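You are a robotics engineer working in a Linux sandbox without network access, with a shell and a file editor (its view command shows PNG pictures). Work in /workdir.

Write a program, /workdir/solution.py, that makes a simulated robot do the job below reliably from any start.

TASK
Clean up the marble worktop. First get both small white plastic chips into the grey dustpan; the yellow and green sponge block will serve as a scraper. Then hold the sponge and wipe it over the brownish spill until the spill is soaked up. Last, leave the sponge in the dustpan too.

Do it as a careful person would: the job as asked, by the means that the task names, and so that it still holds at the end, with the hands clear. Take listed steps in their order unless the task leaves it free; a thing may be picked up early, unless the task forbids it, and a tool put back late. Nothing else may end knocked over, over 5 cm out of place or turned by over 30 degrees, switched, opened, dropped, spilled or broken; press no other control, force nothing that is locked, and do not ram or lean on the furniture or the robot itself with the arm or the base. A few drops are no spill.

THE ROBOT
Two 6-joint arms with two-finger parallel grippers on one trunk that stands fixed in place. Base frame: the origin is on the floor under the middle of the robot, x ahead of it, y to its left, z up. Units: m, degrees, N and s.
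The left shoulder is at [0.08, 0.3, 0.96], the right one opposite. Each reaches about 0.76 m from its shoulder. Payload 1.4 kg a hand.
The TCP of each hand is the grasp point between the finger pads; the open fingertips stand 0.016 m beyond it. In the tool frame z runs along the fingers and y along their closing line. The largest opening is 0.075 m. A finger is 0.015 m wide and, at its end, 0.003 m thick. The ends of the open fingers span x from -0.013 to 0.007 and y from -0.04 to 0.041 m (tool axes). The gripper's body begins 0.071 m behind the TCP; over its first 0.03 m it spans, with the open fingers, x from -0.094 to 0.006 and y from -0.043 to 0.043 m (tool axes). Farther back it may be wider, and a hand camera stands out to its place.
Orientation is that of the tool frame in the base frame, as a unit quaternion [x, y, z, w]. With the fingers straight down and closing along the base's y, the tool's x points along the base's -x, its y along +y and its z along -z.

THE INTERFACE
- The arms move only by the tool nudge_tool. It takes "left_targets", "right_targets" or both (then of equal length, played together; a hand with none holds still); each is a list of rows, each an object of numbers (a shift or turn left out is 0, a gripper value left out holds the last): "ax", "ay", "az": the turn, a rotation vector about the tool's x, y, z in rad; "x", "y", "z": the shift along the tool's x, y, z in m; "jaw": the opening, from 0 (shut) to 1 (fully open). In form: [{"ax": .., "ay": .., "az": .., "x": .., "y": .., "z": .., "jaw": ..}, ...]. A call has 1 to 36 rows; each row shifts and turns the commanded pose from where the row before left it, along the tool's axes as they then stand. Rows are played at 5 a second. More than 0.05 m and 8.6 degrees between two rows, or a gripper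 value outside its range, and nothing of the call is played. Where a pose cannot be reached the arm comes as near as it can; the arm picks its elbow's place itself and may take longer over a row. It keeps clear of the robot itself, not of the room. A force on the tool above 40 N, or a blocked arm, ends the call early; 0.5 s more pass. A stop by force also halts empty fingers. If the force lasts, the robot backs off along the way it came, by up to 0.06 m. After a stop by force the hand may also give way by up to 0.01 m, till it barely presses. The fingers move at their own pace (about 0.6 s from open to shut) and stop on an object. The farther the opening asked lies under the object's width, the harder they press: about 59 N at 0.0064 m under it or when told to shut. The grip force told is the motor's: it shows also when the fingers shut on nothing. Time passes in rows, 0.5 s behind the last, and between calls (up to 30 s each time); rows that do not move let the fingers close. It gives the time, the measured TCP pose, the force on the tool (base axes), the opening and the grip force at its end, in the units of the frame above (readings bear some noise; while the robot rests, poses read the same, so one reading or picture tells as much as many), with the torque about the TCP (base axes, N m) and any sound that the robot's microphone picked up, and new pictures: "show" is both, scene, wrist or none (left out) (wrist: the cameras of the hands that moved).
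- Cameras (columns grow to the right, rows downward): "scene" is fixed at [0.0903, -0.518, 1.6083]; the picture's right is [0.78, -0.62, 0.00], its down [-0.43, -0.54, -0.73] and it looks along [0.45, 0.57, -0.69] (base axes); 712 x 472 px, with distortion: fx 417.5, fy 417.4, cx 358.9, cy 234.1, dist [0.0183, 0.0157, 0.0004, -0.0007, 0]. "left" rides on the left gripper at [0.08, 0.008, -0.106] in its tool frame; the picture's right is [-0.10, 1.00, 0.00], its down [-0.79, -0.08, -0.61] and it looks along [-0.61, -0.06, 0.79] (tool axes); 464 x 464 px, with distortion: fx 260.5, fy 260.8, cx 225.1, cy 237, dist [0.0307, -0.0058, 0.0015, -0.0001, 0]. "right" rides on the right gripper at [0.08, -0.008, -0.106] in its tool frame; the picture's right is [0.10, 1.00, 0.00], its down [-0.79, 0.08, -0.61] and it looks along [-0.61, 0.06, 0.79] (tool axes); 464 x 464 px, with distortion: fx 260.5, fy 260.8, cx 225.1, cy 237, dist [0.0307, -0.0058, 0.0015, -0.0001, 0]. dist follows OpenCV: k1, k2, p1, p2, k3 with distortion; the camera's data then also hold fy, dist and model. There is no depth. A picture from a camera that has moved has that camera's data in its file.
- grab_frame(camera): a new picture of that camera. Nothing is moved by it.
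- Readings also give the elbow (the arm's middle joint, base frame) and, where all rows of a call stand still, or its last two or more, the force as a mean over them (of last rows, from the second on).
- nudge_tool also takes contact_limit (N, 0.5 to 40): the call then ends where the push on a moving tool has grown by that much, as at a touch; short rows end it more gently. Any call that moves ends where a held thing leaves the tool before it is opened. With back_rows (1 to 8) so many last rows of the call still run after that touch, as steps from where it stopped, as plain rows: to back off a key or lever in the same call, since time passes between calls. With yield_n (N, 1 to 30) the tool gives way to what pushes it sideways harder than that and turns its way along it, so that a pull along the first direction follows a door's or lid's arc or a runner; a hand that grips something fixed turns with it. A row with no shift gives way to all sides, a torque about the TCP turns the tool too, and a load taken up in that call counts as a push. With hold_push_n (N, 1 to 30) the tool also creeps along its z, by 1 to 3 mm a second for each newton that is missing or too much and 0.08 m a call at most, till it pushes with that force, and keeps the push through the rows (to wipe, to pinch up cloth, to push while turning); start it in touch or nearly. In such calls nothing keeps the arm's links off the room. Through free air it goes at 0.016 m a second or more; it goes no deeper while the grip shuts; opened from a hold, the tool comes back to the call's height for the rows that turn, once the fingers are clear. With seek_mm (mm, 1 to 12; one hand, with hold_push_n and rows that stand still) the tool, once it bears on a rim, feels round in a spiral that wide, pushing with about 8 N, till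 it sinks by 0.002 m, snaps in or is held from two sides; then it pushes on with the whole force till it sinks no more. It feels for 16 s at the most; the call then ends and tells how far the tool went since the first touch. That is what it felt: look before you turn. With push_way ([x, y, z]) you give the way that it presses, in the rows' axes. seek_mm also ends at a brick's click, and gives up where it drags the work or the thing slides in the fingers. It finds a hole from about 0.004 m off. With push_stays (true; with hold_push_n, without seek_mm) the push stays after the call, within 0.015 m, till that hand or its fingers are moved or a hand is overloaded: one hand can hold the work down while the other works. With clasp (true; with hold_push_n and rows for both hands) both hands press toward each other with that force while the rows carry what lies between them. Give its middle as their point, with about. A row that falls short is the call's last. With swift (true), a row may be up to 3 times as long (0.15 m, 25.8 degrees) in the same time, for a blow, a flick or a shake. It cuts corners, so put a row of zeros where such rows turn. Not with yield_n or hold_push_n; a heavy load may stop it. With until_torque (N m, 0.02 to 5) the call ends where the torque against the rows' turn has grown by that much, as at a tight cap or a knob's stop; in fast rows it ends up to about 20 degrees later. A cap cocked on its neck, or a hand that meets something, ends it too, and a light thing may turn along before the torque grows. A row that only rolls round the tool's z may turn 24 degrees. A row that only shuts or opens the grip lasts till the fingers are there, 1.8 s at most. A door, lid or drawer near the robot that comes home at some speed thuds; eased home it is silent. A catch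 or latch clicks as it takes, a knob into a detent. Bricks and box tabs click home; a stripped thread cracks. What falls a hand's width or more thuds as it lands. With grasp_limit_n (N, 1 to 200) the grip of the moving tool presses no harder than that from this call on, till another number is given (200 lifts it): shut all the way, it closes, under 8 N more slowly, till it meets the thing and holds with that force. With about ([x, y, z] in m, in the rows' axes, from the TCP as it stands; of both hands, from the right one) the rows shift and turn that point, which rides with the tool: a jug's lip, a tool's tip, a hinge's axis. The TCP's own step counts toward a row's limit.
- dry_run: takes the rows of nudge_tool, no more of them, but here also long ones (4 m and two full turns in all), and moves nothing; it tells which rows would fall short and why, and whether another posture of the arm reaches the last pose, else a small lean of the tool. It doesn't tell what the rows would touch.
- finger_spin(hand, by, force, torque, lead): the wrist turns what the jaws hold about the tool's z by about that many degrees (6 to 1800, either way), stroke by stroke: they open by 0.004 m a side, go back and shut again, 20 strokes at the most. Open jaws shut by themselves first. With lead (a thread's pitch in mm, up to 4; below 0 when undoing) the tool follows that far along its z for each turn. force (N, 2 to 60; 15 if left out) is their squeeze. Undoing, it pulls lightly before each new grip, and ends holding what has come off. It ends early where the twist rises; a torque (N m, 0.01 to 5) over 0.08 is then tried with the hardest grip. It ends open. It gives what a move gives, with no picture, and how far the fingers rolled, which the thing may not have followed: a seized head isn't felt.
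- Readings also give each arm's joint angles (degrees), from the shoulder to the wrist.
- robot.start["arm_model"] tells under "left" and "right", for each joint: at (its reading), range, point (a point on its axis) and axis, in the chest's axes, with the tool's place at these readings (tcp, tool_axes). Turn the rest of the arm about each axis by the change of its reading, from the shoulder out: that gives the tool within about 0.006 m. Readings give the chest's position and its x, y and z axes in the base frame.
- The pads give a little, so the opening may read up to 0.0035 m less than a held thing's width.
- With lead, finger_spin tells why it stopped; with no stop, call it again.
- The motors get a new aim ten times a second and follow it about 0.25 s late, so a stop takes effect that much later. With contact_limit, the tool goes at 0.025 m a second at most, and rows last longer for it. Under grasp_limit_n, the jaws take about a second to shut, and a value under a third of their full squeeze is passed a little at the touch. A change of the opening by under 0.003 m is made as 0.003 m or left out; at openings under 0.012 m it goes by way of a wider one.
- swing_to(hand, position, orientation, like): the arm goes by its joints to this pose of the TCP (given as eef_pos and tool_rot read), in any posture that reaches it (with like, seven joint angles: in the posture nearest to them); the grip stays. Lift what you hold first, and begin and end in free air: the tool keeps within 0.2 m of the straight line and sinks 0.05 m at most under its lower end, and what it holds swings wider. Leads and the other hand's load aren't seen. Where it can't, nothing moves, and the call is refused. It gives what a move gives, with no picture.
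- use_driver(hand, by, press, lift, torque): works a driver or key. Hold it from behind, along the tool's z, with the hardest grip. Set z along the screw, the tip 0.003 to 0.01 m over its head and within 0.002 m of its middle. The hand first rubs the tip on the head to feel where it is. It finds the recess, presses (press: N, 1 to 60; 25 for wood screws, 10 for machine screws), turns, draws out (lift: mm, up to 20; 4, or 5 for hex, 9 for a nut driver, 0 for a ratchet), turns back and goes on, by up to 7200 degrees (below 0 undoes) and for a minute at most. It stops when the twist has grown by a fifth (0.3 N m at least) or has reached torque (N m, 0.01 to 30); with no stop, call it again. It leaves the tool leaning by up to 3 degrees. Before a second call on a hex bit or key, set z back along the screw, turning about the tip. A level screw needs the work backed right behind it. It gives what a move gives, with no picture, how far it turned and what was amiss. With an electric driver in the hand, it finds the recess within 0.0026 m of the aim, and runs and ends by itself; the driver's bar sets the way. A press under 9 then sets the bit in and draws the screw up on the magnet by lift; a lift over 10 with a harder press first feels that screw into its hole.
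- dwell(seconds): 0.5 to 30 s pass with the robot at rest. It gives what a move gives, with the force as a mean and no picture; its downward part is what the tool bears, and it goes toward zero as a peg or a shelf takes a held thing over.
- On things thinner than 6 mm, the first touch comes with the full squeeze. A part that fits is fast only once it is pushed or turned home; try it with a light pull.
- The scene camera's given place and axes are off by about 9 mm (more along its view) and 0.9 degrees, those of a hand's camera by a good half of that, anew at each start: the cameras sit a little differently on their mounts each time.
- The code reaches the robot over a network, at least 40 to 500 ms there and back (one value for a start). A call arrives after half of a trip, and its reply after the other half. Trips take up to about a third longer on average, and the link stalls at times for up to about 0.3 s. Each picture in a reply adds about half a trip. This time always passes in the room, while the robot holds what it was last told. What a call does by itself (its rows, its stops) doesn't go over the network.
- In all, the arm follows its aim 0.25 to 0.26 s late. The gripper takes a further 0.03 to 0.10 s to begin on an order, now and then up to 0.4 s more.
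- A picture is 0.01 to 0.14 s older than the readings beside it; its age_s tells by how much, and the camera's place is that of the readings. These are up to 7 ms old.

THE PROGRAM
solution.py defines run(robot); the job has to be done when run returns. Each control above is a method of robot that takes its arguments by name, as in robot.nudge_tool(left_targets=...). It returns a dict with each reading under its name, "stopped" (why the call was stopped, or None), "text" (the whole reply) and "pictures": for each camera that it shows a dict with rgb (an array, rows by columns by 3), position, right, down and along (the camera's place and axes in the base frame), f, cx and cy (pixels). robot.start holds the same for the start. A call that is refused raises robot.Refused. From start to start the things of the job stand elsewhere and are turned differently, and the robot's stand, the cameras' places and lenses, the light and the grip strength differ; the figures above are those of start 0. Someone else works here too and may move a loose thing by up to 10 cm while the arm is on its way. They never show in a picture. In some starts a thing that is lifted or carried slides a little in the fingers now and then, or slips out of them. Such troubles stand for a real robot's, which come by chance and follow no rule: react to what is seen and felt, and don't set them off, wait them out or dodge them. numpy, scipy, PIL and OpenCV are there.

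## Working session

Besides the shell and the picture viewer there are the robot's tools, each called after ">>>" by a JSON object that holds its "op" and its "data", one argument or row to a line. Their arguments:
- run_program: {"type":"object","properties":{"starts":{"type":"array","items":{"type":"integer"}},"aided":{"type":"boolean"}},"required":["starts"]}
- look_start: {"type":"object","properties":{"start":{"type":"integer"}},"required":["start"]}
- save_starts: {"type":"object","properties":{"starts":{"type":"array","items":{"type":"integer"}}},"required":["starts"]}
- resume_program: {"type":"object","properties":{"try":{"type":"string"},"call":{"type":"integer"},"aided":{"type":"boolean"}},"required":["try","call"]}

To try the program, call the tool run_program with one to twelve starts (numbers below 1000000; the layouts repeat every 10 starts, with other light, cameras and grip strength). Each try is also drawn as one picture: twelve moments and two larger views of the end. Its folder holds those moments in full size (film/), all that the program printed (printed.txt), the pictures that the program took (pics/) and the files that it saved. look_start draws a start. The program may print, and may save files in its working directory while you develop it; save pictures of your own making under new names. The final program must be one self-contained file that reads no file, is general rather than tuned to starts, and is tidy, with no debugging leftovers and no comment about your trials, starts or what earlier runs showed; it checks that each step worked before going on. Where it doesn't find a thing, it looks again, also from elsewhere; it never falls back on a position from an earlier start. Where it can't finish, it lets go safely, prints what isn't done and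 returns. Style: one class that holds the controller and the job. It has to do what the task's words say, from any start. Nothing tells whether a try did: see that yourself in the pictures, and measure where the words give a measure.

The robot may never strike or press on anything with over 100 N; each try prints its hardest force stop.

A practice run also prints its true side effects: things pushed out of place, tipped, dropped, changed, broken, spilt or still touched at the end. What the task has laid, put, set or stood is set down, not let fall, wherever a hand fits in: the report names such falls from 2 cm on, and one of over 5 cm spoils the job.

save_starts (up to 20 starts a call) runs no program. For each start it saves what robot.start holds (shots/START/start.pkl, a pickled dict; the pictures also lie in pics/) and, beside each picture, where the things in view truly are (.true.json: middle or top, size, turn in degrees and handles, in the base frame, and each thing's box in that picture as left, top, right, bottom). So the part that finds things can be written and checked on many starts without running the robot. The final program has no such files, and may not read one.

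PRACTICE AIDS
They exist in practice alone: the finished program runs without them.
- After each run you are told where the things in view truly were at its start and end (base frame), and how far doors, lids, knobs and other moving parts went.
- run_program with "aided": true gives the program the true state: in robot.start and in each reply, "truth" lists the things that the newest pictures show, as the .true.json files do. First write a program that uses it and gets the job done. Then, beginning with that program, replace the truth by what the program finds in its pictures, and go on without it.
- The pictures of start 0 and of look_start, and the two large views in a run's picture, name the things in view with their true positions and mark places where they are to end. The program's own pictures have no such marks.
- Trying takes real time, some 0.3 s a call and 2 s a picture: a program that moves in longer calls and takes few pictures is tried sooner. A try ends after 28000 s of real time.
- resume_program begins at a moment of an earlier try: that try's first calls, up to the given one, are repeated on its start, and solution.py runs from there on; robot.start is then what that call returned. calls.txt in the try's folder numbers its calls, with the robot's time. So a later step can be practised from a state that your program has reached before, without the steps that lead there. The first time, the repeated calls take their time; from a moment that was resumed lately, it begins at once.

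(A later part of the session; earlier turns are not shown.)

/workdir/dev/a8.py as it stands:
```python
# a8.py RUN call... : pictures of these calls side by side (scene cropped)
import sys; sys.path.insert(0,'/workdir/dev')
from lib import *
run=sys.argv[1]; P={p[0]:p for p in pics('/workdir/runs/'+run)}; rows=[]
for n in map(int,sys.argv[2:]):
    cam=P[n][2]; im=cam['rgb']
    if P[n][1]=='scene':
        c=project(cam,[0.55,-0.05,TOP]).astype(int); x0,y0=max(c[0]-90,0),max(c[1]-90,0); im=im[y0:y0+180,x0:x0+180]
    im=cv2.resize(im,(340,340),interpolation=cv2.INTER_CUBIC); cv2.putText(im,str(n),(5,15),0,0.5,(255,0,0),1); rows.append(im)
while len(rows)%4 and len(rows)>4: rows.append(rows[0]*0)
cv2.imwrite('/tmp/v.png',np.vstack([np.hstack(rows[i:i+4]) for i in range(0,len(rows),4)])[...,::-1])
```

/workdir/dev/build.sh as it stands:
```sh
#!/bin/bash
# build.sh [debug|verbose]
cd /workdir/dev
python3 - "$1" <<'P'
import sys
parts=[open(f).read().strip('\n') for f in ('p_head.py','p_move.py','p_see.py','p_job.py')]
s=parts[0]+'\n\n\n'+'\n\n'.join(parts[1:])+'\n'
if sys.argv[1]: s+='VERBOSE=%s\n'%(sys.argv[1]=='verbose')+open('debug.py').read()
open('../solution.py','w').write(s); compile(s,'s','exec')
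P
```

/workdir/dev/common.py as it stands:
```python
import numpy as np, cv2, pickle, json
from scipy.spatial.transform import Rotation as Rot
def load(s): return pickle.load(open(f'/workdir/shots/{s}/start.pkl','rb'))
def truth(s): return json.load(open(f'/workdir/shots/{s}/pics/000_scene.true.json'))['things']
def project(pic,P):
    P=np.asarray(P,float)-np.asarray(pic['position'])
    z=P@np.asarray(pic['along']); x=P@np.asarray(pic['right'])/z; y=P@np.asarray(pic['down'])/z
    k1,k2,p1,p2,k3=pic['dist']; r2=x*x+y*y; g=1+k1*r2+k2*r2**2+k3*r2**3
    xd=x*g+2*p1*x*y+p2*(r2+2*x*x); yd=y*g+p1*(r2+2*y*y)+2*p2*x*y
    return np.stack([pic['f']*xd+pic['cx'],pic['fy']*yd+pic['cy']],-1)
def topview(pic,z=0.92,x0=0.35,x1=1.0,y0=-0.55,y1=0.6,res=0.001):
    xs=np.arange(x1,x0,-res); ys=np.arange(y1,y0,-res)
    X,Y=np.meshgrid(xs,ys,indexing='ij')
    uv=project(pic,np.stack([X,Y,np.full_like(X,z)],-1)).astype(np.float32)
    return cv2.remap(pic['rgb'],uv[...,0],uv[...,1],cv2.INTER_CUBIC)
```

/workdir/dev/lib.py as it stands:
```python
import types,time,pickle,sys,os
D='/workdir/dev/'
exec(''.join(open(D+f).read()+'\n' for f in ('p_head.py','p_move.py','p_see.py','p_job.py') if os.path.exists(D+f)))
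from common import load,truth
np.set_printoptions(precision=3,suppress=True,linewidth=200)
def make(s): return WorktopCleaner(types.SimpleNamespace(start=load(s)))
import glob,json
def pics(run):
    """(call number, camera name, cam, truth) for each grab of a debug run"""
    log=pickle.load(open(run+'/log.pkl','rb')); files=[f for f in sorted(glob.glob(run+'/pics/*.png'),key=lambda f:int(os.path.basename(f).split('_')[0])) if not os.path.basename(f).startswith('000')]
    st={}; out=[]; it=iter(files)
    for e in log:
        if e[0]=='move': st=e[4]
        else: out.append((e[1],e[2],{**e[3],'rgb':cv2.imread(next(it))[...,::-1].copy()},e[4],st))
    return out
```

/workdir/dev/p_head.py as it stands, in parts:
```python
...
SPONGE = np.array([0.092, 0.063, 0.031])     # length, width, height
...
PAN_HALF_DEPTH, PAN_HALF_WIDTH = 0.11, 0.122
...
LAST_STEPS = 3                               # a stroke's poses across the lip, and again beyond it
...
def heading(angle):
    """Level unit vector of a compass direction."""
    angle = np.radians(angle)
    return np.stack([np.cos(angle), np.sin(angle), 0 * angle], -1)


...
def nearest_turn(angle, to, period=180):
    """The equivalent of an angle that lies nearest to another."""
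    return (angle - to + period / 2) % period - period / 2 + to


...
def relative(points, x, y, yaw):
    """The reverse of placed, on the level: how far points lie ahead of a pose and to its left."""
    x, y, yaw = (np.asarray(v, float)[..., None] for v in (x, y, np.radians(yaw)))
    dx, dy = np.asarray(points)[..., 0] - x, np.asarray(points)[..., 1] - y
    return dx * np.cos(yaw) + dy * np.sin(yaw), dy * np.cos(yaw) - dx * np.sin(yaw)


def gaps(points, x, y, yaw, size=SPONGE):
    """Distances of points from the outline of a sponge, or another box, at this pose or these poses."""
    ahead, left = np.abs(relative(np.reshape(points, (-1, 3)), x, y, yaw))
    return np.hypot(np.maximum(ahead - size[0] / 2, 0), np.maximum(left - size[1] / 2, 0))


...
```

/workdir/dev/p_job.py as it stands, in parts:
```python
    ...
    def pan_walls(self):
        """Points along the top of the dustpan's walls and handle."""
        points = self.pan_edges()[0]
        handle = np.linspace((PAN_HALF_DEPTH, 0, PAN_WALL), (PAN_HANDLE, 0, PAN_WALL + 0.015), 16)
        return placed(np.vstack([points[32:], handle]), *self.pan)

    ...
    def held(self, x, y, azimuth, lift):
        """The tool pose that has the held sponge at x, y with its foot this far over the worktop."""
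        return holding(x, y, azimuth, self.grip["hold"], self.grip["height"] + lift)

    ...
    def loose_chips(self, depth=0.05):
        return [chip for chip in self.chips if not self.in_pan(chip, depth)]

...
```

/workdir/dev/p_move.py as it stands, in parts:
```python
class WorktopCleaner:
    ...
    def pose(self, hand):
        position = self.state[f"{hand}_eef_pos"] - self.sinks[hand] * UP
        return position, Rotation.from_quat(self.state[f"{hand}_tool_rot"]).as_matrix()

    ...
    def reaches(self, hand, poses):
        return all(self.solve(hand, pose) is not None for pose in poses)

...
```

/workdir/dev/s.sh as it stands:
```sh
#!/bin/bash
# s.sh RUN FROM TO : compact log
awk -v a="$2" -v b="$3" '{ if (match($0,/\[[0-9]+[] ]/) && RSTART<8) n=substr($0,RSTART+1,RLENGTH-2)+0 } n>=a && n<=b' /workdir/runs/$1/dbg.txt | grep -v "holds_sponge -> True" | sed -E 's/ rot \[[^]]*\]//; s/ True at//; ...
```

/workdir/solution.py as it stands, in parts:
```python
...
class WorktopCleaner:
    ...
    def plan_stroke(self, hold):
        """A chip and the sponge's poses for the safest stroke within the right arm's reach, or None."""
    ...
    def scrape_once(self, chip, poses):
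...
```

```bash
cd /workdir/dev; ./s.sh 020_start36 0 30; tail -3 ../runs/020_start36/dbg.txt | cut -c1-300; echo; ./s.sh 020_start49 130 262 | grep -v "sight_sponge" | head -150
```

```text
[1] l [0.308 0.298 0.997] err [1. -0. -3.] F [-0.8, -0.5, -2.2] w 0.075
[2] l [0.307 0.297 1.027] err [-2. -0. 2.] F [-3.0, 0.7, -3.3] w 0.075
[3] l [0.168 0.527 1.027] err [2. 0. 2.] F [1.7, 1.2, 1.8] w 0.075
[4] r [0.307 -0.301 0.997] err [1. -1. -3.] F [1.7, -0.2, 0.3] w 0.075
[5] r [0.304 -0.301 1.027] err [-3. -0. 2.] F [-1.7, 0.8, -1.3] w 0.075
[6] r [0.167 -0.526 1.028] err [1. 1. 3.] F [3.1, -2.3, 3.5] w 0.075
 T corner [0.658, -0.285, 0.928] -128.0 0 [0.92, 0.936]
 T dustpa [0.628, -0.01, 0.952] -180.0 0 [0.92, 0.984] C=[0.567 -0.01 0.952]
 T corner [0.463, -0.243, 0.928] -43.0 0 [0.92, 0.936]
 T sponge [0.576, 0.402, 0.936] 0.952
[7] find_edge -> [0.005 0.455] 
[7 10s] align_hand_camera left
 [8] l [0.435 0.301 1.026] err [0. 1. 1.] F [0.8, 1.4, -0.8] w 0.075
 [9] jaws -> 0.0149 
 [11] jaws -> 0.075 
[13] l [0.166 0.527 1.024] err [1. 1. -1.] F [1.6, 3.1, 4.4] w 0.075
[13 18s] align_hand_camera right
 [14] r [0.434 -0.299 1.024] err [-1. 1. -1.] F [-9.2, -0.5, -5.2] w 0.075
 [15] jaws -> 0.0149 
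 [17] jaws -> 0.075 
[19] r [0.165 -0.526 1.028] err [-0. 0. 3.] F [2.2, 0.1, 0.4] w 0.075
[19 26s] align_scene_camera left
 [20] sponge_in -> {at=[0.587 0.417 0.92], yaw=131.3, lean=[0. 0.], standing=False, whole=True, misfit=0.003267, doubt=0.003075} 
 [21] sponge_in -> {at=[0.587 0.417 0.92], yaw=131, lean=[0. 0.], standing=False, whole=True, misfit=0.003016, doubt=0.002838} 
[22] find_pan -> [0.58 0.002 -0.5] 
[23] chips_in -> ([0.667 -0.273 0.92], [0.475 -0.229 0.92]) 
[25] spill_in -> <(766, 3)> 
[25 26s] lay_sponge left 0.5253 0.45 10
 [25 26s] take_sponge left ((36, 0.012), (42, 0.012), (30, 0.012), (22, 0.012))
Stopped: the sponge is out of reach.
Not done: scrape the chips into the dustpan and put it back; wipe up the spill; leave the sponge in the dustpan.
mounts {'left': array([-0.001, -0.004, -0.003]), 'right': array([-0.007, 0.004, -0.003])} leans {'left': array([0., 0., 0.]), 'right': array([0., 0., 
Stopped: the sponge is out of reach.
Not done: scrape the chips into the dustpan and put it back; wipe up the spill; leave the sponge in the dustpan.
mounts {'left': array([-0.001, -0.004, -0.003]), 'right': array([-0.007,  0.004, -0.003])} leans {'left': array([0., 0., 0.]), 'right': array([0., 0., 0.])} sinks {'left': 0.007, 'right': 0.007} scene [0. 0. 0. 0. 0. 0.] edge 0.4552500000000001 disp [0. 0. 0.]

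 [130] r [0.456 -0.144 1.025] err [-3. -1. 0.] F [-5.5, -4.9, -4.3] w 0.0746
 [131] r [0.462 -0.141 1.004] err [3. 2. 4.] F [4.8, 2.5, 2.8] w 0.0746
 [132] r [0.459 -0.143 0.993] err [-0. -0. -2.] F [3.3, 1.8, 2.5] w 0.0746
 [134] r [0.458 -0.143 1.022] err [-0. -0. -3.] F [-3.2, -2.9, -2.8] w 0.0746
 [135] r [0.167 -0.529 1.03] err [2. -3. 5.] F [1.6, -0.5, -0.5] w 0.0746
 [136] sponge_in -> {at=[0.47 -0.146 0.92], yaw=-14.85, lean=[0. 0.], standing=False, whole=True, misfit=0.008772, doubt=0.008256} 
 [137] find_edge -> [-0.01 0.447] 
[138] find_pan -> [0.545 0.003 90.] 
[139 230s] take_sponge right ((42, 0.012), (45, 0.012), (45, 0.026), (45, 0.037))
 [140] r [0.456 -0.124 1.027] err [-11. 7. 2.] F [1.1, -0.1, -0.3] w 0.0746
 [141] r [0.467 -0.128 1.023] err [1. 2. 3.] F [-2.2, -0.3, 0.4] w 0.0746
 [142] r [0.469 -0.131 1.017] err [2. -1. 2.] F [2.8, 2.3, 4.0] w 0.0746
 [143 238s] grip_sponge right -17.84 (42, 0.012)
 [144] r [0.468 -0.134 0.967] err [0. -2. -4.] F [2.9, 2.3, 1.6] w 0.0746
 [145] r [0.468 -0.133 0.966] err [0. -1. -5.] F [3.1, 1.3, 0.8] w 0.0746
 [146] r [0.468 -0.132 0.97] err [0. -0. -1.] F [3.8, 2.2, 1.9] w 0.0746
 [148] r [0.467 -0.131 0.97] err [-0. -1. -1.] F [-0.2, -0.9, -0.7] w 0.0746
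 [150] r [0.466 -0.128 0.971] err [0. 0. 1.] F [3.1, 2.3, 0.1] w 0.0746
 [152] r [0.467 -0.128 0.952] err [1. 1. 9.] F [0.4, 1.9, 1.8] w 0.0746
 [153] r [0.465 -0.129 0.942] err [-1. -0. -1.] F [-5.1, -4.3, -2.3] w 0.0746
 [154] jaws -> 0.0394 
 [155] r [0.464 -0.129 0.967] err [-1. -1. -11.] F [-0.3, -0.6, -3.2] w 0.0365
 T sponge [0.47, -0.129, 0.957] 0.976
[156 254s] lookout right <(12, 3)>
 [157] r [0.464 -0.129 1.021] err [-1. 0. -1.] F [-1.1, -1.4, -3.1] w 0.0365
 [158] r [0.506 -0.447 1.027] err [1. 0. 4.] F [5.0, -1.4, 0.8] w 0.0365
 [159] r [0.505 -0.448 0.983] err [0. -1. 3.] F [5.9, -2.9, 2.8] w 0.0365
 T sponge [0.511, -0.452, 0.976] 0.996
[161] find_pan -> [0.545 0.003 90.] 
[161] chips_in -> ([0.604 -0.22 0.92], [0.636 -0.271 0.92]) 
[161 259s] scrape_once [0.636 -0.271 0.92] <(23, 3)>
 [161 259s] hold_pan
 [162] jaws -> 0.0083 
 [163] l [0.523 0.08 1.03] err [1. -0. 5.] F [-10.9, 5.3, -7.0] w 0.0083
 [164] l [0.535 0.071 0.947] err [-0. -2. -1.] F [4.9, -2.2, 1.8] w 0.0083
 [165] l press [0.538 0.07 0.936] F [4.5, -2.5, 6.1] w 0.0082
 [166] r [0.643 -0.345 0.986] err [-1. -1. 5.] F [3.4, -0.1, 1.6] w 0.0365
 [167] r [0.643 -0.342 0.978] err [-1. 1. -0.] F [-13.4, 2.1, -5.1] w 0.0365
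 T sponge [0.65, -0.34, 0.972] 0.992
 [169] r [0.645 -0.342 0.948] err [1. 1. -6.] F [5.0, -0.6, 1.8] w 0.0365
 [170] r [0.644 -0.342 0.948] err [0. 2. -6.] F [-0.5, 0.5, -1.1] w 0.0365
 [171] r [0.643 -0.342 0.952] err [-0. 1. -1.] F [14.3, -3.3, 2.6] w 0.0365
 [172] r press [0.646 -0.343 0.941] F [0.6, -0.4, 3.6] w 0.0366
 [173] r [0.634 -0.287 0.94] err [12. -13. -1.] F [12.3, -1.3, 4.4] w 0.0366
 [174] r [0.601 -0.232 0.939] err [4. 2. -1.] F [6.6, -1.6, 3.7] w 0.0366
 [175] r [0.567 -0.192 0.939] err [0. 1. 0.] F [8.6, -2.0, 4.6] w 0.0366
 [176] r [0.583 -0.138 0.937] err [-6. -6. -2.] F [-7.1, -4.7, 3.5] w 0.0366
 [177] r [0.55 -0.026 0.942] err [5. 7. 5.] F [-6.7, -7.5, 3.0] w 0.0366
 [178] r False at [0.541 -0.033 0.949] err [-17. 12. -28.] F [-4.8, -1.3, -0.4] w 0.0366
 [179] r [0.538 -0.036 0.981] err [-3. -3. -8.] F [-7.8, -4.0, -2.5] w 0.0365
 T sponge [0.542, -0.029, 0.972] 0.992
 [181] l [0.54 0.069 1.003] err [-2. 1. -22.] F [-10.4, 5.9, -4.5] w 0.0083
 [182] l [0.541 0.068 1.019] err [-0. 0. -6.] F [-6.7, 5.3, -4.3] w 0.0083
 [183] l [0.168 0.528 1.023] err [2. 1. -2.] F [2.0, 2.7, 4.2] w 0.0083
 [184] jaws -> 0.075 
 [184 308s] lookout right <(12, 3)>
 [185] r [0.508 -0.449 0.975] err [3. -2. -5.] F [7.7, -2.6, 1.4] w 0.0365
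 T sponge [0.514, -0.452, 0.968] 0.987
 T corner [0.523, -0.124, 0.928] -101.0 0 [0.92, 0.936]
 T corner [0.518, 0.004, 0.932] 15.0 1 [0.924, 0.94]
 [187] find_pan -> [0.545 0.003 90.25] 
 [187] chips_in -> ([0.522 -0.002 0.92], [0.528 -0.126 0.92]) 
[187 312s] scrape_once [0.528 -0.126 0.92] <(8, 3)>
 [187 312s] hold_pan
 [188] jaws -> 0.0076 
 [189] l [0.519 0.076 1.032] err [-2. -3. 7.] F [6.7, -3.0, 3.9] w 0.0076
 [190] l [0.533 0.071 0.945] err [-2. -2. -3.] F [8.4, -5.0, 2.6] w 0.0076
 [191] l press [0.537 0.069 0.936] F [6.4, -3.0, 5.5] w 0.0076
 [192] r [0.5 -0.199 0.98] err [-1. 2. -0.] F [-1.8, 0.5, -2.3] w 0.0365
 [193] r [0.5 -0.2 0.98] err [-1. 1. 2.] F [3.2, 1.1, 1.5] w 0.0365
 T sponge [0.506, -0.196, 0.974] 0.994
 [195] r [0.501 -0.201 0.961] err [-0. 0. 7.] F [0.7, -0.2, 3.1] w 0.0365
 [196] r [0.5 -0.202 0.951] err [-1. -1. -2.] F [-3.5, -0.1, 0.1] w 0.0365
 [197] r press [0.503 -0.202 0.942] F [-0.9, 0.4, 3.3] w 0.0366
 [198] r [0.552 -0.153 0.935] err [7. -21. -6.] F [-7.7, -7.0, 5.6] w 0.0366
 [199] r [0.533 -0.051 0.938] err [10. -19. 2.] F [-5.1, -10.7, 3.9] w 0.0366
 [200] r False at [0.528 -0.056 0.944] err [-8. 15. -30.] F [0.7, -2.4, 0.3] w 0.0365
 [201] r [0.519 -0.042 0.984] err [-9. 14. -4.] F [-3.5, -1.6, -2.6] w 0.0365
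 T sponge [0.525, -0.038, 0.975] 0.996
 [203] l False at [0.543 0.076 1.001] err [-6. -5. -24.] F [-9.2, 3.7, -4.2] w 0.0076
 [204] l [0.548 0.078 1.016] err [-1. -3. -9.] F [-5.3, 2.9, -5.0] w 0.0076
 [205] l [0.166 0.529 1.025] err [0. 3. 0.] F [1.9, 4.0, 2.5] w 0.0076
 [206] jaws -> 0.075 
 [206 353s] lookout right <(12, 3)>
 [207] r [0.506 -0.445 0.973] err [1. 2. -7.] F [6.8, -1.6, 1.1] w 0.0365
 T sponge [0.512, -0.449, 0.967] 0.987
 T corner [0.508, -0.028, 0.928] -107.0 0 [0.92, 0.936]
 T dustpa [0.563, 0.154, 0.952] -102.0 0 [0.92, 0.984] C=[0.55 0.094 0.952]
 T corner [0.519, 0.09, 0.932] 2.0 1 [0.924, 0.94]
 [209] find_pan -> [0.554 0.094 79.5] 
 [209] chips_in -> ([0.522 0.086 0.92], [0.512 -0.03 0.92]) 
[209 357s] scrape_once [0.512 -0.03 0.92] <(8, 3)>
 [209 357s] hold_pan
 [210] jaws -> 0.0066 
 [211] l [0.554 0.163 1.028] err [-3. -1. 3.] F [-9.5, 2.0, -3.7] w 0.0066
 [212] l [0.56 0.162 0.942] err [3. -3. -6.] F [0.2, -0.8, -0.2] w 0.0066
 [213] l press [0.563 0.161 0.935] F [4.8, -1.7, 4.7] w 0.0067
 [214] r [0.482 -0.105 0.981] err [-5. 0. 0.] F [-4.9, -2.8, -5.1] w 0.0365
 [215] r [0.485 -0.105 0.984] err [-1. 1. 5.] F [-7.6, -3.2, -1.9] w 0.0365
 T sponge [0.491, -0.1, 0.977] 0.996
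 [217] r [0.49 -0.104 0.957] err [3. 1. 4.] F [-4.4, -2.1, -0.9] w 0.0365
 [218] r press [0.493 -0.103 0.942] F [-0.3, -0.1, 3.5] w 0.0366
 [219] r [0.533 -0.058 0.936] err [6. -19. -6.] F [-9.7, -9.1, 4.9] w 0.0366
 [220] r [0.511 0.053 0.939] err [10. -14. 3.] F [0.8, -5.9, 5.5] w 0.0367
 [221] r False at [0.508 0.05 0.944] err [-8. 16. -31.] F [0.3, -3.0, 0.2] w 0.0366
 [222] r [0.5 0.056 0.988] err [-7. 6. -0.] F [-5.7, -5.7, -2.8] w 0.0365
 T sponge [0.507, 0.061, 0.978] 0.999
 [224] l [0.57 0.167 1.003] err [-6. -4. -22.] F [-12.9, 3.8, -5.6] w 0.0066
 [225] l [0.575 0.168 1.015] err [-1. -3. -10.] F [11.7, -2.7, 5.2] w 0.0066
 [226] l [0.164 0.527 1.028] err [-2. 1. 3.] F [1.4, 0.8, 1.5] w 0.0066
 [227] jaws -> 0.0746 
 [227 398s] lookout right <(12, 3)>
 [228] r [0.504 -0.446 0.971] err [-1. 1. -10.] F [4.7, -1.7, -0.6] w 0.0365
 T sponge [0.51, -0.449, 0.964] 0.984
 T corner [0.483, 0.134, 0.933] -64.0 10 [0.923, 0.944]
 T dustpa [0.598, 0.238, 0.952] -116.0 0 [0.92, 0.984] C=[0.571 0.183 0.952]
 T corner [0.539, 0.184, 0.932] -11.0 1 [0.924, 0.94]
 [230] find_pan -> [0.576 0.184 64.] 
 [230] chips_in -> ([0.541 0.182 0.92], [0.485 0.128 0.92]) 
[230] handover_spot -> [0.496 0.03 -15.] 
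[230 403s] lay_sponge right 0.4965 0.03 -15
 [231] r [0.483 0.035 0.989] err [-2. 2. 9.] F [-4.4, -5.5, -2.5] w 0.0365
 [232] r [0.483 0.035 0.968] err [-2. 2. -6.] F [5.6, 7.7, 2.6] w 0.0365
 T sponge [0.489, 0.038, 0.955] 0.975
 [234] r [0.485 0.033 0.953] err [0. -1. -4.] F [8.4, 10.5, 2.7] w 0.0365
 [235] r [0.485 0.033 0.949] err [0. -0. 6.] F [7.6, 9.5, 4.7] w 0.0366
 [235 413s] let_go right
 [236] jaws -> 0.0746 
 [237] r [0.474 0.023 0.985] err [1. -1. -10.] F [2.4, 4.3, -0.6] w 0.0746
 T sponge [0.49, 0.035, 0.936] 0.952
[239] r [0.451 0.005 1.029] err [-0. 1. 4.] F [1.8, 1.8, 0.0] w 0.0746
[240] r [0.16 -0.528 1.027] err [-5. -1. 2.] F [2.3, -3.3, 3.4] w 0.0746
[240 425s] lay_sponge left 0.5165 0.45 10
 [240 425s] take_sponge left ((36, 0.012), (42, 0.012), (30, 0.012), (22, 0.012))
 [241] l [0.483 0.036 1.03] err [-1. 2. 5.] F [-5.6, 4.6, -3.7] w 0.0746
 [242] l [0.487 0.033 0.996] err [3. -1. -4.] F [3.8, -1.2, 3.1] w 0.0746
 [243] l [0.485 0.034 0.99] err [1. 0. -5.] F [8.5, -5.6, 4.2] w 0.0746
 [244 432s] grip_sponge left -12.65 (36, 0.012)
 [245] l [0.48 0.035 0.973] err [1. 1. 2.] F [7.9, -6.5, 2.1] w 0.0746
 [247] l [0.479 0.033 0.946] err [-0. -1. 2.] F [3.7, -2.5, 1.6] w 0.0746
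 [248] jaws -> 0.0395 
 [249] l [0.479 0.032 0.979] err [-1. 1. -1.] F [-2.6, 2.1, -2.5] w 0.0368
 T sponge [0.491, 0.033, 0.97] 0.989
 [251] l [0.479 0.033 1.029] err [0. 1. 4.] F [-6.7, 5.5, -4.6] w 0.0368
 [252] l [0.505 0.443 1.019] err [0. -5. -5.] F [9.3, 4.2, 5.1] w 0.0368
 [253] l [0.505 0.447 0.976] err [0. -1. 0.] F [7.8, 2.5, 2.3] w 0.0368
 T sponge [0.517, 0.447, 0.967] 0.986
 [255] l [0.505 0.449 0.96] err [0. 1. 1.] F [6.8, 2.0, 1.7] w 0.0368
 [256] l [0.505 0.449 0.951] err [0. 1. 5.] F [-3.4, -1.5, -1.0] w 0.0368
 [256 451s] let_go left
```

View /workdir/runs/020_start49/film.png

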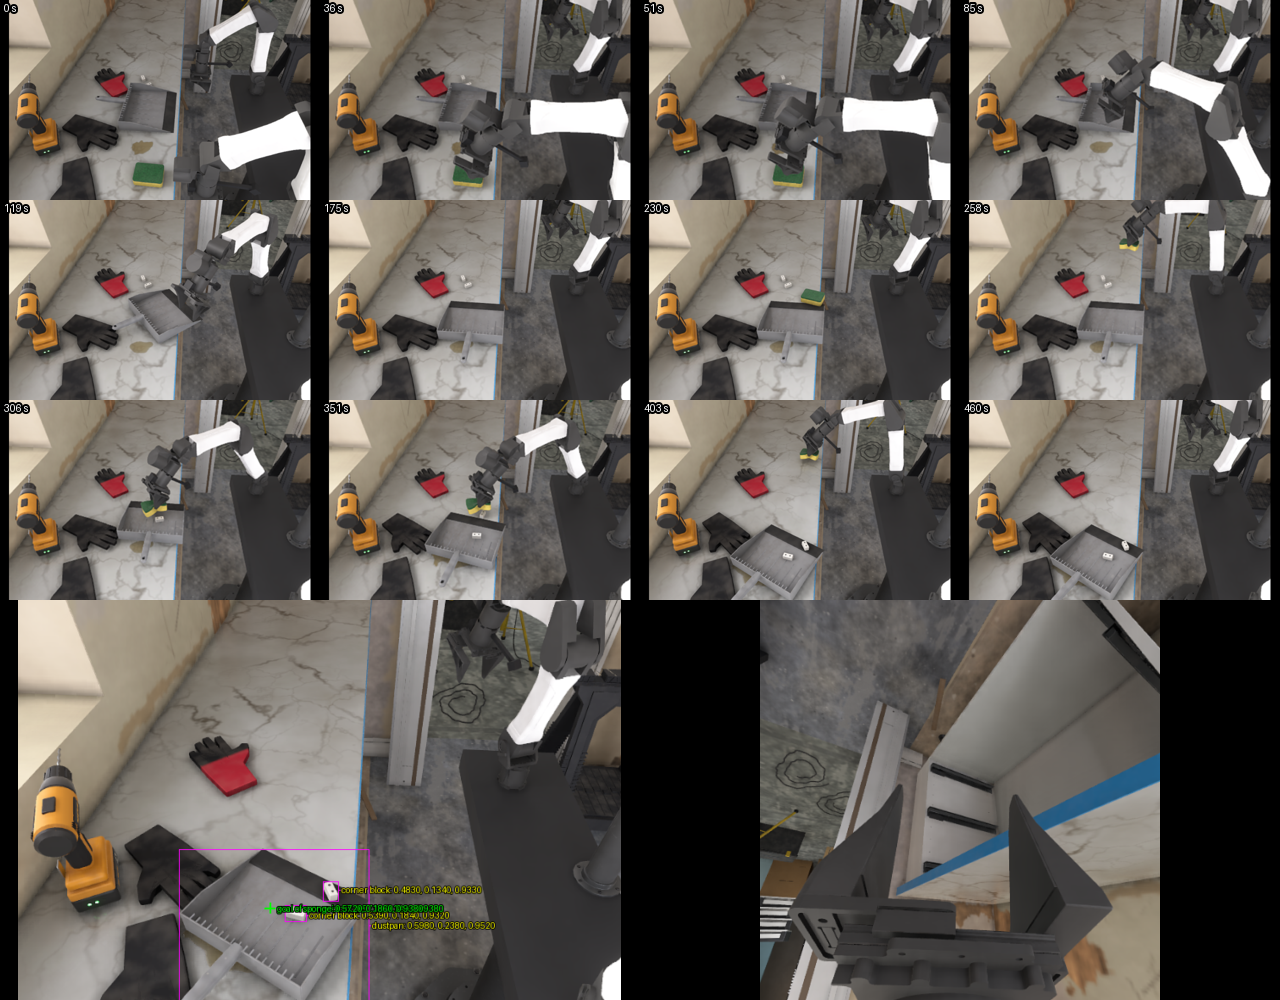

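```bash
cd /workdir/dev; cat > a12.py <<'E'
import sys; sys.path.insert(0,'/workdir/dev')
from lib import *
import re
def tr(t):
    pan=[x for x in t if x['name']=='dustpan']; ch=[x for x in t if x['name']=='corner block']
    if not pan: return None
    p=pan[0]; c=np.array(p['centre'])+0.0615*heading(p['yaw']); pose=np.array([c[0],c[1],nearest_turn(p['yaw']+180,60,360)])
    return pose,[(np.array(x['centre']),x.get('yaw',0),x.get('tilt',0)) for x in ch]
def show(pose,ch):
    o=[]
    for c,y,t in ch:
        a,l=relative(c,*pose); o.append('%4.0f %4.0f %3.0f%s'%((a[0]+.11)*1000,l[0]*1000,nearest_turn(y-pose[2],0),'^' if c[2]>.935 else ' '))
    return ' | '.join(o)
tot=0
for run in sorted(sum((glob.glob('/workdir/runs/%s_*'%p) for p in sys.argv[2:]),[])):
    txt=open(run+'/dbg.txt').read(); log=pickle.load(open(run+'/log.pkl','rb'))
    P=[(e[1],tr(e[4])) for e in log if e[0]=='pic' and e[2]=='scene' and e[4]]
    P=[p for p in P if p[1]]
    for m in re.finditer(r'\[(\d+) \d+s\] scrape_once \[([^\]]*)\] <\((\d+)',txt):
        n=int(m.group(1)); a=[p for p in P if p[0]<=n][-1][1]
        nx=re.search(r'\[(\d+)\] chips_in',txt[m.end():]); b=[p for p in P if p[0]<=int(nx.group(1))][-1][1]
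        d=norm((a[0]-b[0])[:2]); aim=np.array(m.group(2).split(),float); tot+=1
        bad=len(b[1]) and any(relative(c,*b[0])[0][0]+.11<0.05 and min(norm(c-x[0]) for x in a[1])>0.01 for c,_,_ in b[1])
        if sys.argv[1]=='all' or d>0.015 or m.group(3)=='8' or bad:
            print(run[-11:],n,'L' if m.group(3)!='8' else 'S','pan%3.0f'%(d*1000),show(*a),' -> ',show(*b))
print(tot)
E
python3 a12.py x 015 016 019 020
```

```text
016_start15 497 S pan  2  114   25 -59  |  131   31 -56   ->   124   29 -73  |  139   35 -73 
016_start15 522 S pan  1  124   29 -73  |  139   35 -73   ->   125   31 -75  |  141   35 -75 
016_start18 144 L pan  1 -115   24 -14  | -158   -1 -78   ->    30  100 -60  |  120   23 -73 
016_start18 170 S pan  9   30  100 -60  |  120   23 -73   ->    78  100 -66  |  119   24 -74 
016_start19 141 L pan  1 -100  -58 -50  | -152  -92  25   ->   -57  -75  78  | -124  -61  31 
016_start19 163 L pan 20  -57  -75  78  | -124  -61  31   ->   -74  -77  80  |   77   53  88 
019_start19 144 L pan  0  -96  -58 -50  | -148  -92  25   ->   114  -17 -77  |    0   20 -39 
019_start19 169 S pan  0  114  -17 -77  |    0   20 -39   ->   118  -16 -85  |  104   32 -70 
019_start39 152 L pan  3  -72 -114 -38  | -116 -158  37   ->   111   -8 -62  |  -16   10  56 
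019_start39 176 S pan  1  111   -8 -62  |  -16   10  56   ->   112   -1 -65  |  106   34 -80 
020_start34 146 L pan  1 -156   72  16  |  -88  -44  77   ->  -157   72  16  |  -11   21 -83 
020_start34 170 S pan  0 -157   72  16  |  -11   21 -83   ->  -157   72  16  |  110   31 -81 
020_start34 192 L pan  1 -157   72  16  |  110   31 -81   ->  -133   64  16  |  110   30 -81 
020_start37 149 L pan  0 -182   54  10  | -250  -12   0   ->  -183   49  11  |  -11   10  81 
020_start37 174 S pan  0 -183   49  11  |  -11   10  81   ->  -183   49  11  |   14    8  82 
020_start49 161 L pan  0 -110  -59 -50  | -162  -93  25   ->   -18   17 -10  |  110   24 -74 
020_start49 187 S pan 91  -18   17 -10  |  110   24 -74   ->   -18   16  -5  |  100   30 -76 
020_start49 209 S pan 91  -18   16  -5  |  100   30 -76   ->    28   58  52  |   97   29 -75 
87
```

```bash
cd /workdir/dev; ls; cat x_topple.py 2>/dev/null | head -40; grep -l snaps *.py *.sh; sed -n 185,190p ../runs/020_start49/calls.txt | cut -c1-200; rm -f /tmp/v.png; python3 a8.py 020_start49 187 194 202 209 216 223 230
```

```text
a1.py
a10.py
a11.py
a12.py
a2.py
a3.py
a4.py
a5.py
a6.py
a7.py
a8.py
a9.py
base.py
build.sh
cases.pkl
cases.py
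common.py
debug.py
e1.py
e2.py
e3.py
e4.py
e5.py
e6.py
ed.py
k2.py
kin.py
lib.py
mk.sh
p_head.py
p_job.py
p_move.py
p_see.py
s.sh
t1.py
t10.py
t11.py
t12.py
t13.py
t14.py
t15.py
t16.py
t17.py
t18.py
t19.py
t2.py
t20.py
t21.py
t22.py
t23.py
t24.py
t3.py
t4.py
t5.py
t6.py
t7.py
t8.py
t9.py
x_topple.py

_jaws = WorktopCleaner.jaws
def _j(self, hand, opening, squeeze=200):
    if squeeze == SPONGE_SQUEEZE and getattr(self, 'spoil', 0):
        p, r = self.pose(hand)
        self.follow(hand, [(p + 0.005 * UP, cv2.Rodrigues(np.radians(self.spoil) * heading(bearing(r[:, 2])))[0] @ r)], 0.01)
        self.spoil = 0; opening, squeeze = 0.0, 25
    return _jaws(self, hand, opening, squeeze)
WorktopCleaner.jaws = _j
def _work(self):
    self.get_ready()
    for sign in (14, -14, 20, -20):
        self.spoil = sign
        print('==== spoil', sign)
        self.park_sponge()
WorktopCleaner.work = _work
debug.py
185 311.7 s nudge_tool
186 312.0 s grab_frame
187 312.4 s grab_frame
188 314.9 s nudge_tool
189 320.1 s nudge_tool
190 321.5 s nudge_tool
```

View /tmp/v.png

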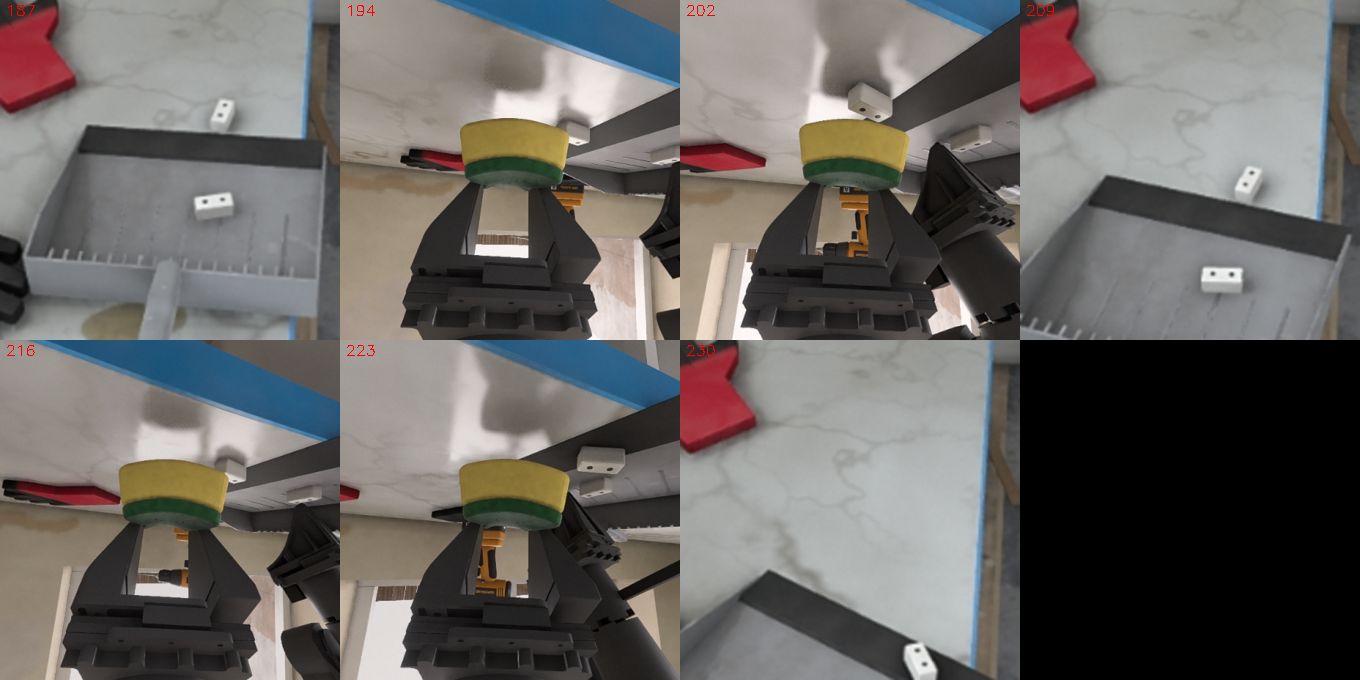

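```bash
cd /workdir/dev; cat mk.sh | head -20; cat > rs.sh <<'E'
#!/bin/bash
# rs.sh RUN CALL BODYFILE [verbose] : build a program that resumes at a snapshot
cd /workdir/dev; ./build.sh ${4:-debug}
python3 - "$1" "$2" "$3" <<'P'
import sys,pickle,base64
run,n,body=sys.argv[1],int(sys.argv[2]),sys.argv[3]
snap=pickle.load(open(f'/workdir/runs/{run}/snaps.pkl','rb'))[n]
from common import load
st=load(int(run.split('start')[1])%60)
keep={'arm_model':st['arm_model'],'scene':{k:v for k,v in st['pictures']['scene'].items() if k!='rgb'}}
s=open('../solution.py').read()
s+=f'''
import base64
_S=pickle.loads(base64.b64decode({base64.b64encode(snap)!r})); _K=pickle.loads(base64.b64decode({base64.b64encode(pickle.dumps(keep))!r}))
_init=WorktopCleaner.__init__
def _i(self,robot):
    robot.start=dict(robot.start); robot.start['arm_model']=_K['arm_model']; robot.start['pictures']={{'scene':_K['scene']}}
    _init(self,robot); self.__dict__.update(_S); robot.n={n}
WorktopCleaner.__init__=_i
'''+open(body).read()
open('../solution.py','w').write(s)
P
E
chmod +x rs.sh; cat > x_firm.py <<'E'
_pr = WorktopCleaner.press
WorktopCleaner.press = lambda self, h, f, *a: _pr(self, h, 14 if h == 'left' else f, *a)
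def _run(self):
    self.scrape_once(*self.plan_stroke(self.grip["hold"]))
WorktopCleaner.run = _run
E
./rs.sh 020_start49 187 x_firm.py verbose; ls -la ../solution.py; ls ../shots | tail -3
```

```text
#!/bin/bash
cat /workdir/dev/base.py /workdir/dev/$1 > /workdir/solution.py
-rw-r--r-- 1 agent agent 3101642 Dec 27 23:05 ../solution.py
7
8
9
```

>>> {"op": "resume_program", "data": {
  "try": "020_start49",
  "call": 187,
  "aided": true
}}

```text
start 49: the program ran to its end; ended at 361 s after 29 calls; force stops 0; side effects: dustpan was pushed out of place; grout sponge is still touched; picture: runs/021_start49/film.png
truly, at the start (base frame, m): corner block middle [0.597, -0.217, 0.928], turned -141.0 degrees; dustpan middle [0.628, -0.06, 0.952], turned -180.0 degrees; corner block middle [0.63, -0.27, 0.928], turned -66.0 degrees; sponge middle [0.526, 0.254, 0.936]; work glove middle [0.746, 0.323, 0.929]
truly, at the end (base frame, m): corner block middle [0.49, -0.106, 0.928], turned -77.0 degrees; dustpan middle [0.548, 0.079, 0.952], turned -95.0 degrees; corner block middle [0.519, 0.02, 0.932], turned 11.0 degrees; sponge middle [0.513, -0.45, 0.968]; work glove middle [0.78, -0.23, 0.929]
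truly, parts that move: middle near drawer runner slides from 0 (shut) to 400 (open) mm: 0 at the start, 0 to 0 on the way, 0 at the end; worktop drill trigger slides from 0 (shut) to 7 (open) mm: -0 at the start, -0 to -0 on the way, -0 at the end; worktop drill direction switch slides from -4 (shut) to 4 (open) mm: 4 at the start, 4 to 4 on the way, 4 at the end
undone 3 {'take_sponge': 0, 'lay_sponge': 0, 'scrape_once': 1, 'lift_pan_along': 0, 'wipe ': 0, 'holds_sponge -> False': 0, 'locate_sponge': 0, 'topple': 0} !! 0 []
```

```bash
cd /workdir/dev; ./s.sh 021_start49 0 400; rm -f /tmp/v.png; python3 a8.py 021_start49 $(python3 -c "
import pickle;l=pickle.load(open('/workdir/runs/021_start49/log.pkl','rb'));print(*[e[1] for e in l if e[0]=='pic'][1:9])")
```

```text
[187 0s] scrape_once [0.528 -0.126 0.92] <(8, 3)>
 [187 0s] hold_pan
 [188] jaws -> 0.0076 
 [189] l [0.521 0.077 1.034] err [-1. -3. 9.] F [-2.1, 1.7, -1.0] w 0.0076
 [190] l [0.533 0.072 0.942] err [-2. -0. -6.] F [5.6, -3.4, 1.9] w 0.0076
 [191] l press [0.542 0.067 0.935] F [4.7, -3.1, 10.0] w 0.0076
 [192] r [0.5 -0.199 0.981] err [-1. 2. 0.] F [3.5, 0.9, 0.8] w 0.0365
 [193] r [0.499 -0.2 0.978] err [-2. 0. -1.] F [2.1, -0.5, 0.4] w 0.0365
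 T sponge [0.506, -0.197, 0.972] 0.991
 T corner [0.523, -0.124, 0.928] -101.0 0 [0.92, 0.936]
 T dustpa [0.543, 0.065, 0.952] -91.0 0 [0.92, 0.984] C=[0.542 0.004 0.952]
 T corner [0.519, 0.004, 0.932] 15.0 1 [0.924, 0.94]
 T sponge [0.507, -0.196, 0.957] 0.976
 [196] r [0.501 -0.201 0.963] err [-0. 0. 9.] F [0.3, 0.7, 2.5] w 0.0365
 T sponge [0.507, -0.198, 0.947] 0.966
 [198] r [0.5 -0.202 0.953] err [-0. -1. -1.] F [-4.6, -0.6, -0.9] w 0.0365
 [199] r press [0.505 -0.201 0.94] F [-0.9, -0.1, 3.9] w 0.0366
 T corner [0.529, -0.124, 0.928] -85.0 0 [0.92, 0.936]
 T dustpa [0.544, 0.065, 0.952] -91.0 0 [0.92, 0.984] C=[0.543 0.004 0.952]
 T sponge [0.557, -0.157, 0.936] 0.953
 [201] r [0.551 -0.154 0.935] err [6. -21. -6.] F [-7.6, -7.6, 5.5] w 0.0366
 T corner [0.491, -0.106, 0.928] -77.0 2 [0.92, 0.937]
 T dustpa [0.549, 0.079, 0.952] -95.0 0 [0.92, 0.984] C=[0.544 0.018 0.952]
 T corner [0.52, 0.019, 0.932] 11.0 1 [0.924, 0.94]
 T sponge [0.539, -0.017, 0.941] 0.962
 [203] r [0.531 -0.017 0.941] err [8. 16. 7.] F [-6.3, -5.9, 3.3] w 0.0368
 T sponge [0.529, -0.021, 0.943] 0.966
 [205] r False at [0.524 -0.026 0.947] err [-11. 10. -28.] F [0.3, 1.8, 1.3] w 0.0366
 T sponge [0.521, -0.026, 0.972] 0.998
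 [207] r [0.517 -0.032 0.98] err [-7. -6. -8.] F [-5.8, -3.2, -2.3] w 0.0366
 [209] l False at [0.545 0.073 0.983] err [-8. 2. -42.] F [-10.9, 6.2, -4.7] w 0.0076
 [210] l [0.553 0.069 1.011] err [1. -2. -14.] F [-6.2, 3.0, -4.1] w 0.0076
 [211] l [0.553 0.07 1.027] err [0. -1. 2.] F [3.0, -1.8, 0.2] w 0.0076
 [212] l [0.165 0.528 1.026] err [-0. 1. 1.] F [2.7, 2.6, 4.2] w 0.0076
 [213] jaws -> 0.075 
 [213 356s] lookout right <(12, 3)>
 [214] r [0.508 -0.446 0.973] err [4. 1. -7.] F [4.6, -1.0, 1.0] w 0.0366
 T sponge [0.513, -0.45, 0.968] 0.992
 T corner [0.49, -0.106, 0.928] -77.0 2 [0.92, 0.937]
 T dustpa [0.548, 0.079, 0.952] -95.0 0 [0.92, 0.984] C=[0.543 0.018 0.952]
 T corner [0.519, 0.02, 0.932] 11.0 1 [0.924, 0.94]
 [216] find_pan -> [0.546 0.017 86.] 
 [216] chips_in -> ([0.522 0.015 0.92], [0.494 -0.109 0.92]) 
mounts {'left': array([0.002, -0.004, 0.001]), 'right': array([0.008, -0.003, -0.003])} leans {'left': array([-0.054, -1.223, 0.211]), 'right': array(
```

View /tmp/v.png

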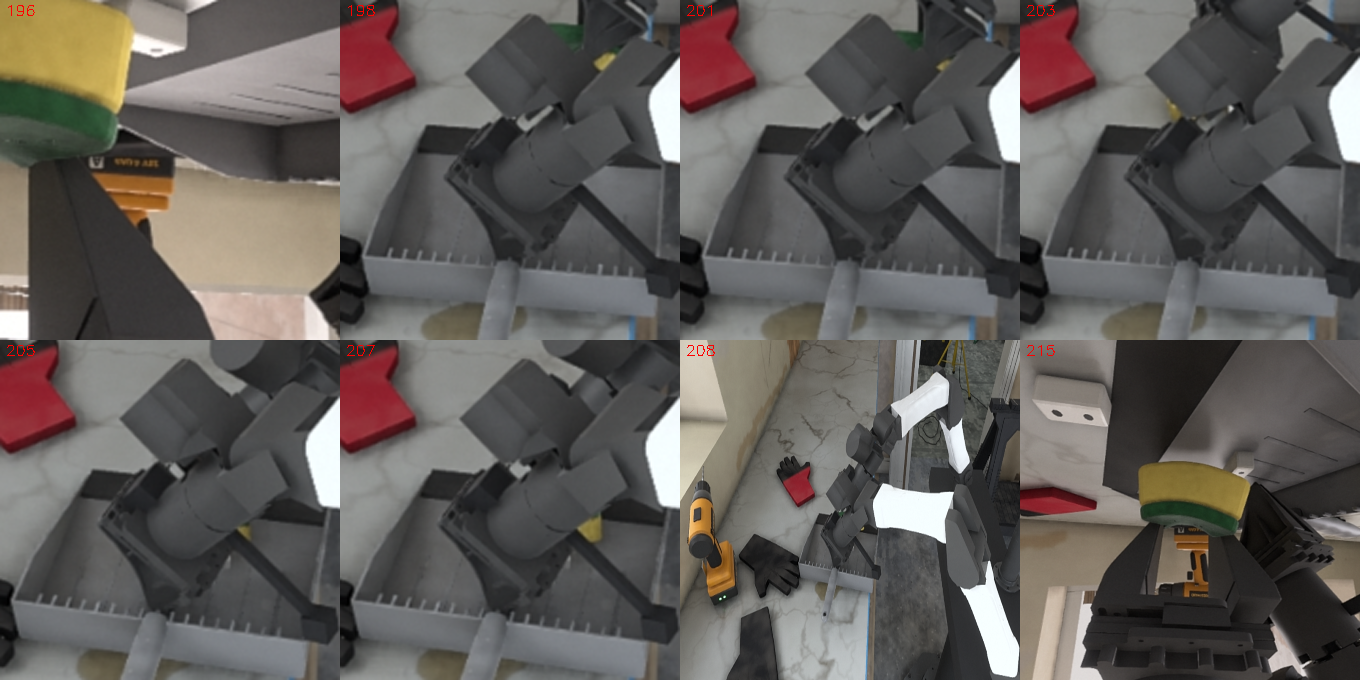

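```bash
cd /workdir/dev; cat > x_turn.tpl <<'E'
_pr = WorktopCleaner.press
WorktopCleaner.press = lambda self, h, f, *a: _pr(self, h, 12 if h == 'left' else f, *a)
def _run(self):
    f1, m1, g1, f2, m2, off = PARAMS
    chip = min(self.loose_chips(), key=lambda c: norm(c[:2] - self.pan[:2])); yaw = self.pan[2]
    inside = lambda p: relative(p, *self.pan)[0][0] + PAN_HALF_DEPTH
    def onward(start, way, goal):
        length = max(goal - inside(start), 0.01) / np.cos(np.radians(way))
        return np.linspace(start, start + length * heading(yaw + way), LAST_STEPS + 1)[1:]
    track = np.array([chip - 0.035 * heading(yaw + m1), chip])
    track = np.vstack([track, onward(chip, m1, g1)]); track = np.vstack([track, onward(track[-1], m2, 0.115)])
    ways = yaw + np.r_[[f1] * 5, (f1 + f2) / 2, f2, f2]
    middles = track - (SPONGE[1] / 2 + 0.011) * heading(ways) - off * heading(ways - 90)
    poses = np.c_[middles[:, :2], ways - 90]
    print(poses, [self.reaches('right', [self.held(*p, 0)]) for p in poses], gaps(self.pan_walls(), *poses.T).min())
    self.scrape_once(chip, poses)
WorktopCleaner.run = _run
E
cat > tt.sh <<'E'
#!/bin/bash
cd /workdir/dev; (echo "PARAMS=$3"; cat x_turn.tpl) > /tmp/x.py; ./rs.sh $1 $2 /tmp/x.py verbose
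E
chmod +x tt.sh; ./tt.sh 020_start49 187 "50,50,0.02,12,-5,0.0"
```

```text
(no output)
```

>>> {"op": "resume_program", "data": {
  "try": "020_start49",
  "call": 187,
  "aided": true
}}

```text
start 49: the program ran to its end; ended at 363 s after 28 calls; force stops 0; side effects: dustpan was pushed out of place; grout sponge is still touched; picture: runs/022_start49/film.png
truly, at the start (base frame, m): corner block middle [0.597, -0.217, 0.928], turned -141.0 degrees; dustpan middle [0.628, -0.06, 0.952], turned -180.0 degrees; corner block middle [0.63, -0.27, 0.928], turned -66.0 degrees; sponge middle [0.526, 0.254, 0.936]; work glove middle [0.746, 0.323, 0.929]
truly, at the end (base frame, m): corner block middle [0.463, 0.006, 0.932], turned -91.0 degrees; dustpan middle [0.543, 0.065, 0.952], turned -91.0 degrees; corner block middle [0.515, 0.014, 0.932], turned 20.0 degrees; sponge middle [0.511, -0.45, 0.975]; work glove middle [0.78, -0.23, 0.929]
truly, parts that move: worktop drill trigger slides from 0 (shut) to 7 (open) mm: -0 at the start, -0 to -0 on the way, -0 at the end
undone 3 {'take_sponge': 0, 'lay_sponge': 0, 'scrape_once': 1, 'lift_pan_along': 0, 'wipe ': 0, 'holds_sponge -> False': 0, 'locate_sponge': 0, 'topple': 0} !! 0 []
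```

```bash
cd /workdir/dev; cat > l.sh <<'E'
#!/bin/bash
r=$(ls -d /workdir/runs/* | tail -1); head -8 $r/dbg.txt | tail -1 | grep -o '\] \[.*'; ./s.sh $(basename $r) 0 1000 | awk '/r press/{p=1} /lookout/{p=0} p' | grep -v '\] l ' | cut -c1-100
E
chmod +x l.sh; ./l.sh
```

```text
] [True, True, True, True, True, True, True, True] 0.02148789793909483
 [197] r press [0.584 -0.185 0.941] F [2.1, 1.0, 3.3] w 0.0366
 T corner [0.486, -0.102, 0.93] -70.0 7 [0.92, 0.94]
 T sponge [0.531, -0.123, 0.938] 0.957
 [199] r [0.525 -0.127 0.94] err [18. -3. -2.] F [5.4, -0.8, 3.8] w 0.0366
 T corner [0.464, 0.005, 0.932] -90.0 1 [0.924, 0.94]
 T corner [0.517, 0.013, 0.932] 21.0 1 [0.924, 0.94]
 T sponge [0.493, -0.033, 0.941] 0.958
 [201] r [0.485 -0.034 0.943] err [-2. 3. 3.] F [-2.7, -5.7, 3.7] w 0.0367
 T corner [0.463, 0.006, 0.932] -91.0 1 [0.924, 0.94]
 T corner [0.515, 0.014, 0.932] 20.0 1 [0.924, 0.94]
 T sponge [0.485, -0.038, 0.942] 0.96
 [203] r False at [0.48 -0.045 0.948] err [-9. 9. -29.] F [0.8, 0.6, -0.6] w 0.0366
 T sponge [0.478, -0.046, 0.97] 0.991
 [205] r [0.473 -0.052 0.98] err [-7. -7. -9.] F [-2.2, -1.0, -2.6] w 0.0365
 [210] jaws -> 0.075 
```

```bash
cd /workdir/dev; ls /workdir/runs | tail -2; ./tt.sh 020_start49 187 "-40,-45,0.02,12,5,0.0"
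```

```text
021_start49
022_start49
```

>>> {"op": "resume_program", "data": {
  "try": "020_start49",
  "call": 187,
  "aided": true
}}

```text
start 49: the program ran to its end; ended at 363 s after 28 calls; force stops 0; side effects: dustpan was pushed out of place; grout sponge is still touched; picture: runs/023_start49/film.png
truly, at the start (base frame, m): corner block middle [0.597, -0.217, 0.928], turned -141.0 degrees; dustpan middle [0.628, -0.06, 0.952], turned -180.0 degrees; corner block middle [0.63, -0.27, 0.928], turned -66.0 degrees; sponge middle [0.526, 0.254, 0.936]; work glove middle [0.746, 0.323, 0.929]
truly, at the end (base frame, m): corner block middle [0.566, 0.024, 0.932], turned -60.0 degrees; dustpan middle [0.543, 0.066, 0.952], turned -91.0 degrees; corner block middle [0.519, 0.007, 0.932], turned 21.0 degrees; sponge middle [0.515, -0.451, 0.964]; work glove middle [0.78, -0.23, 0.929]
truly, parts that move: worktop drill trigger slides from 0 (shut) to 7 (open) mm: -0 at the start, -0 to -0 on the way, -0 at the end
undone 3 {'take_sponge': 0, 'lay_sponge': 0, 'scrape_once': 1, 'lift_pan_along': 0, 'wipe ': 0, 'holds_sponge -> False': 0, 'locate_sponge': 0, 'topple': 0} !! 0 []
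```

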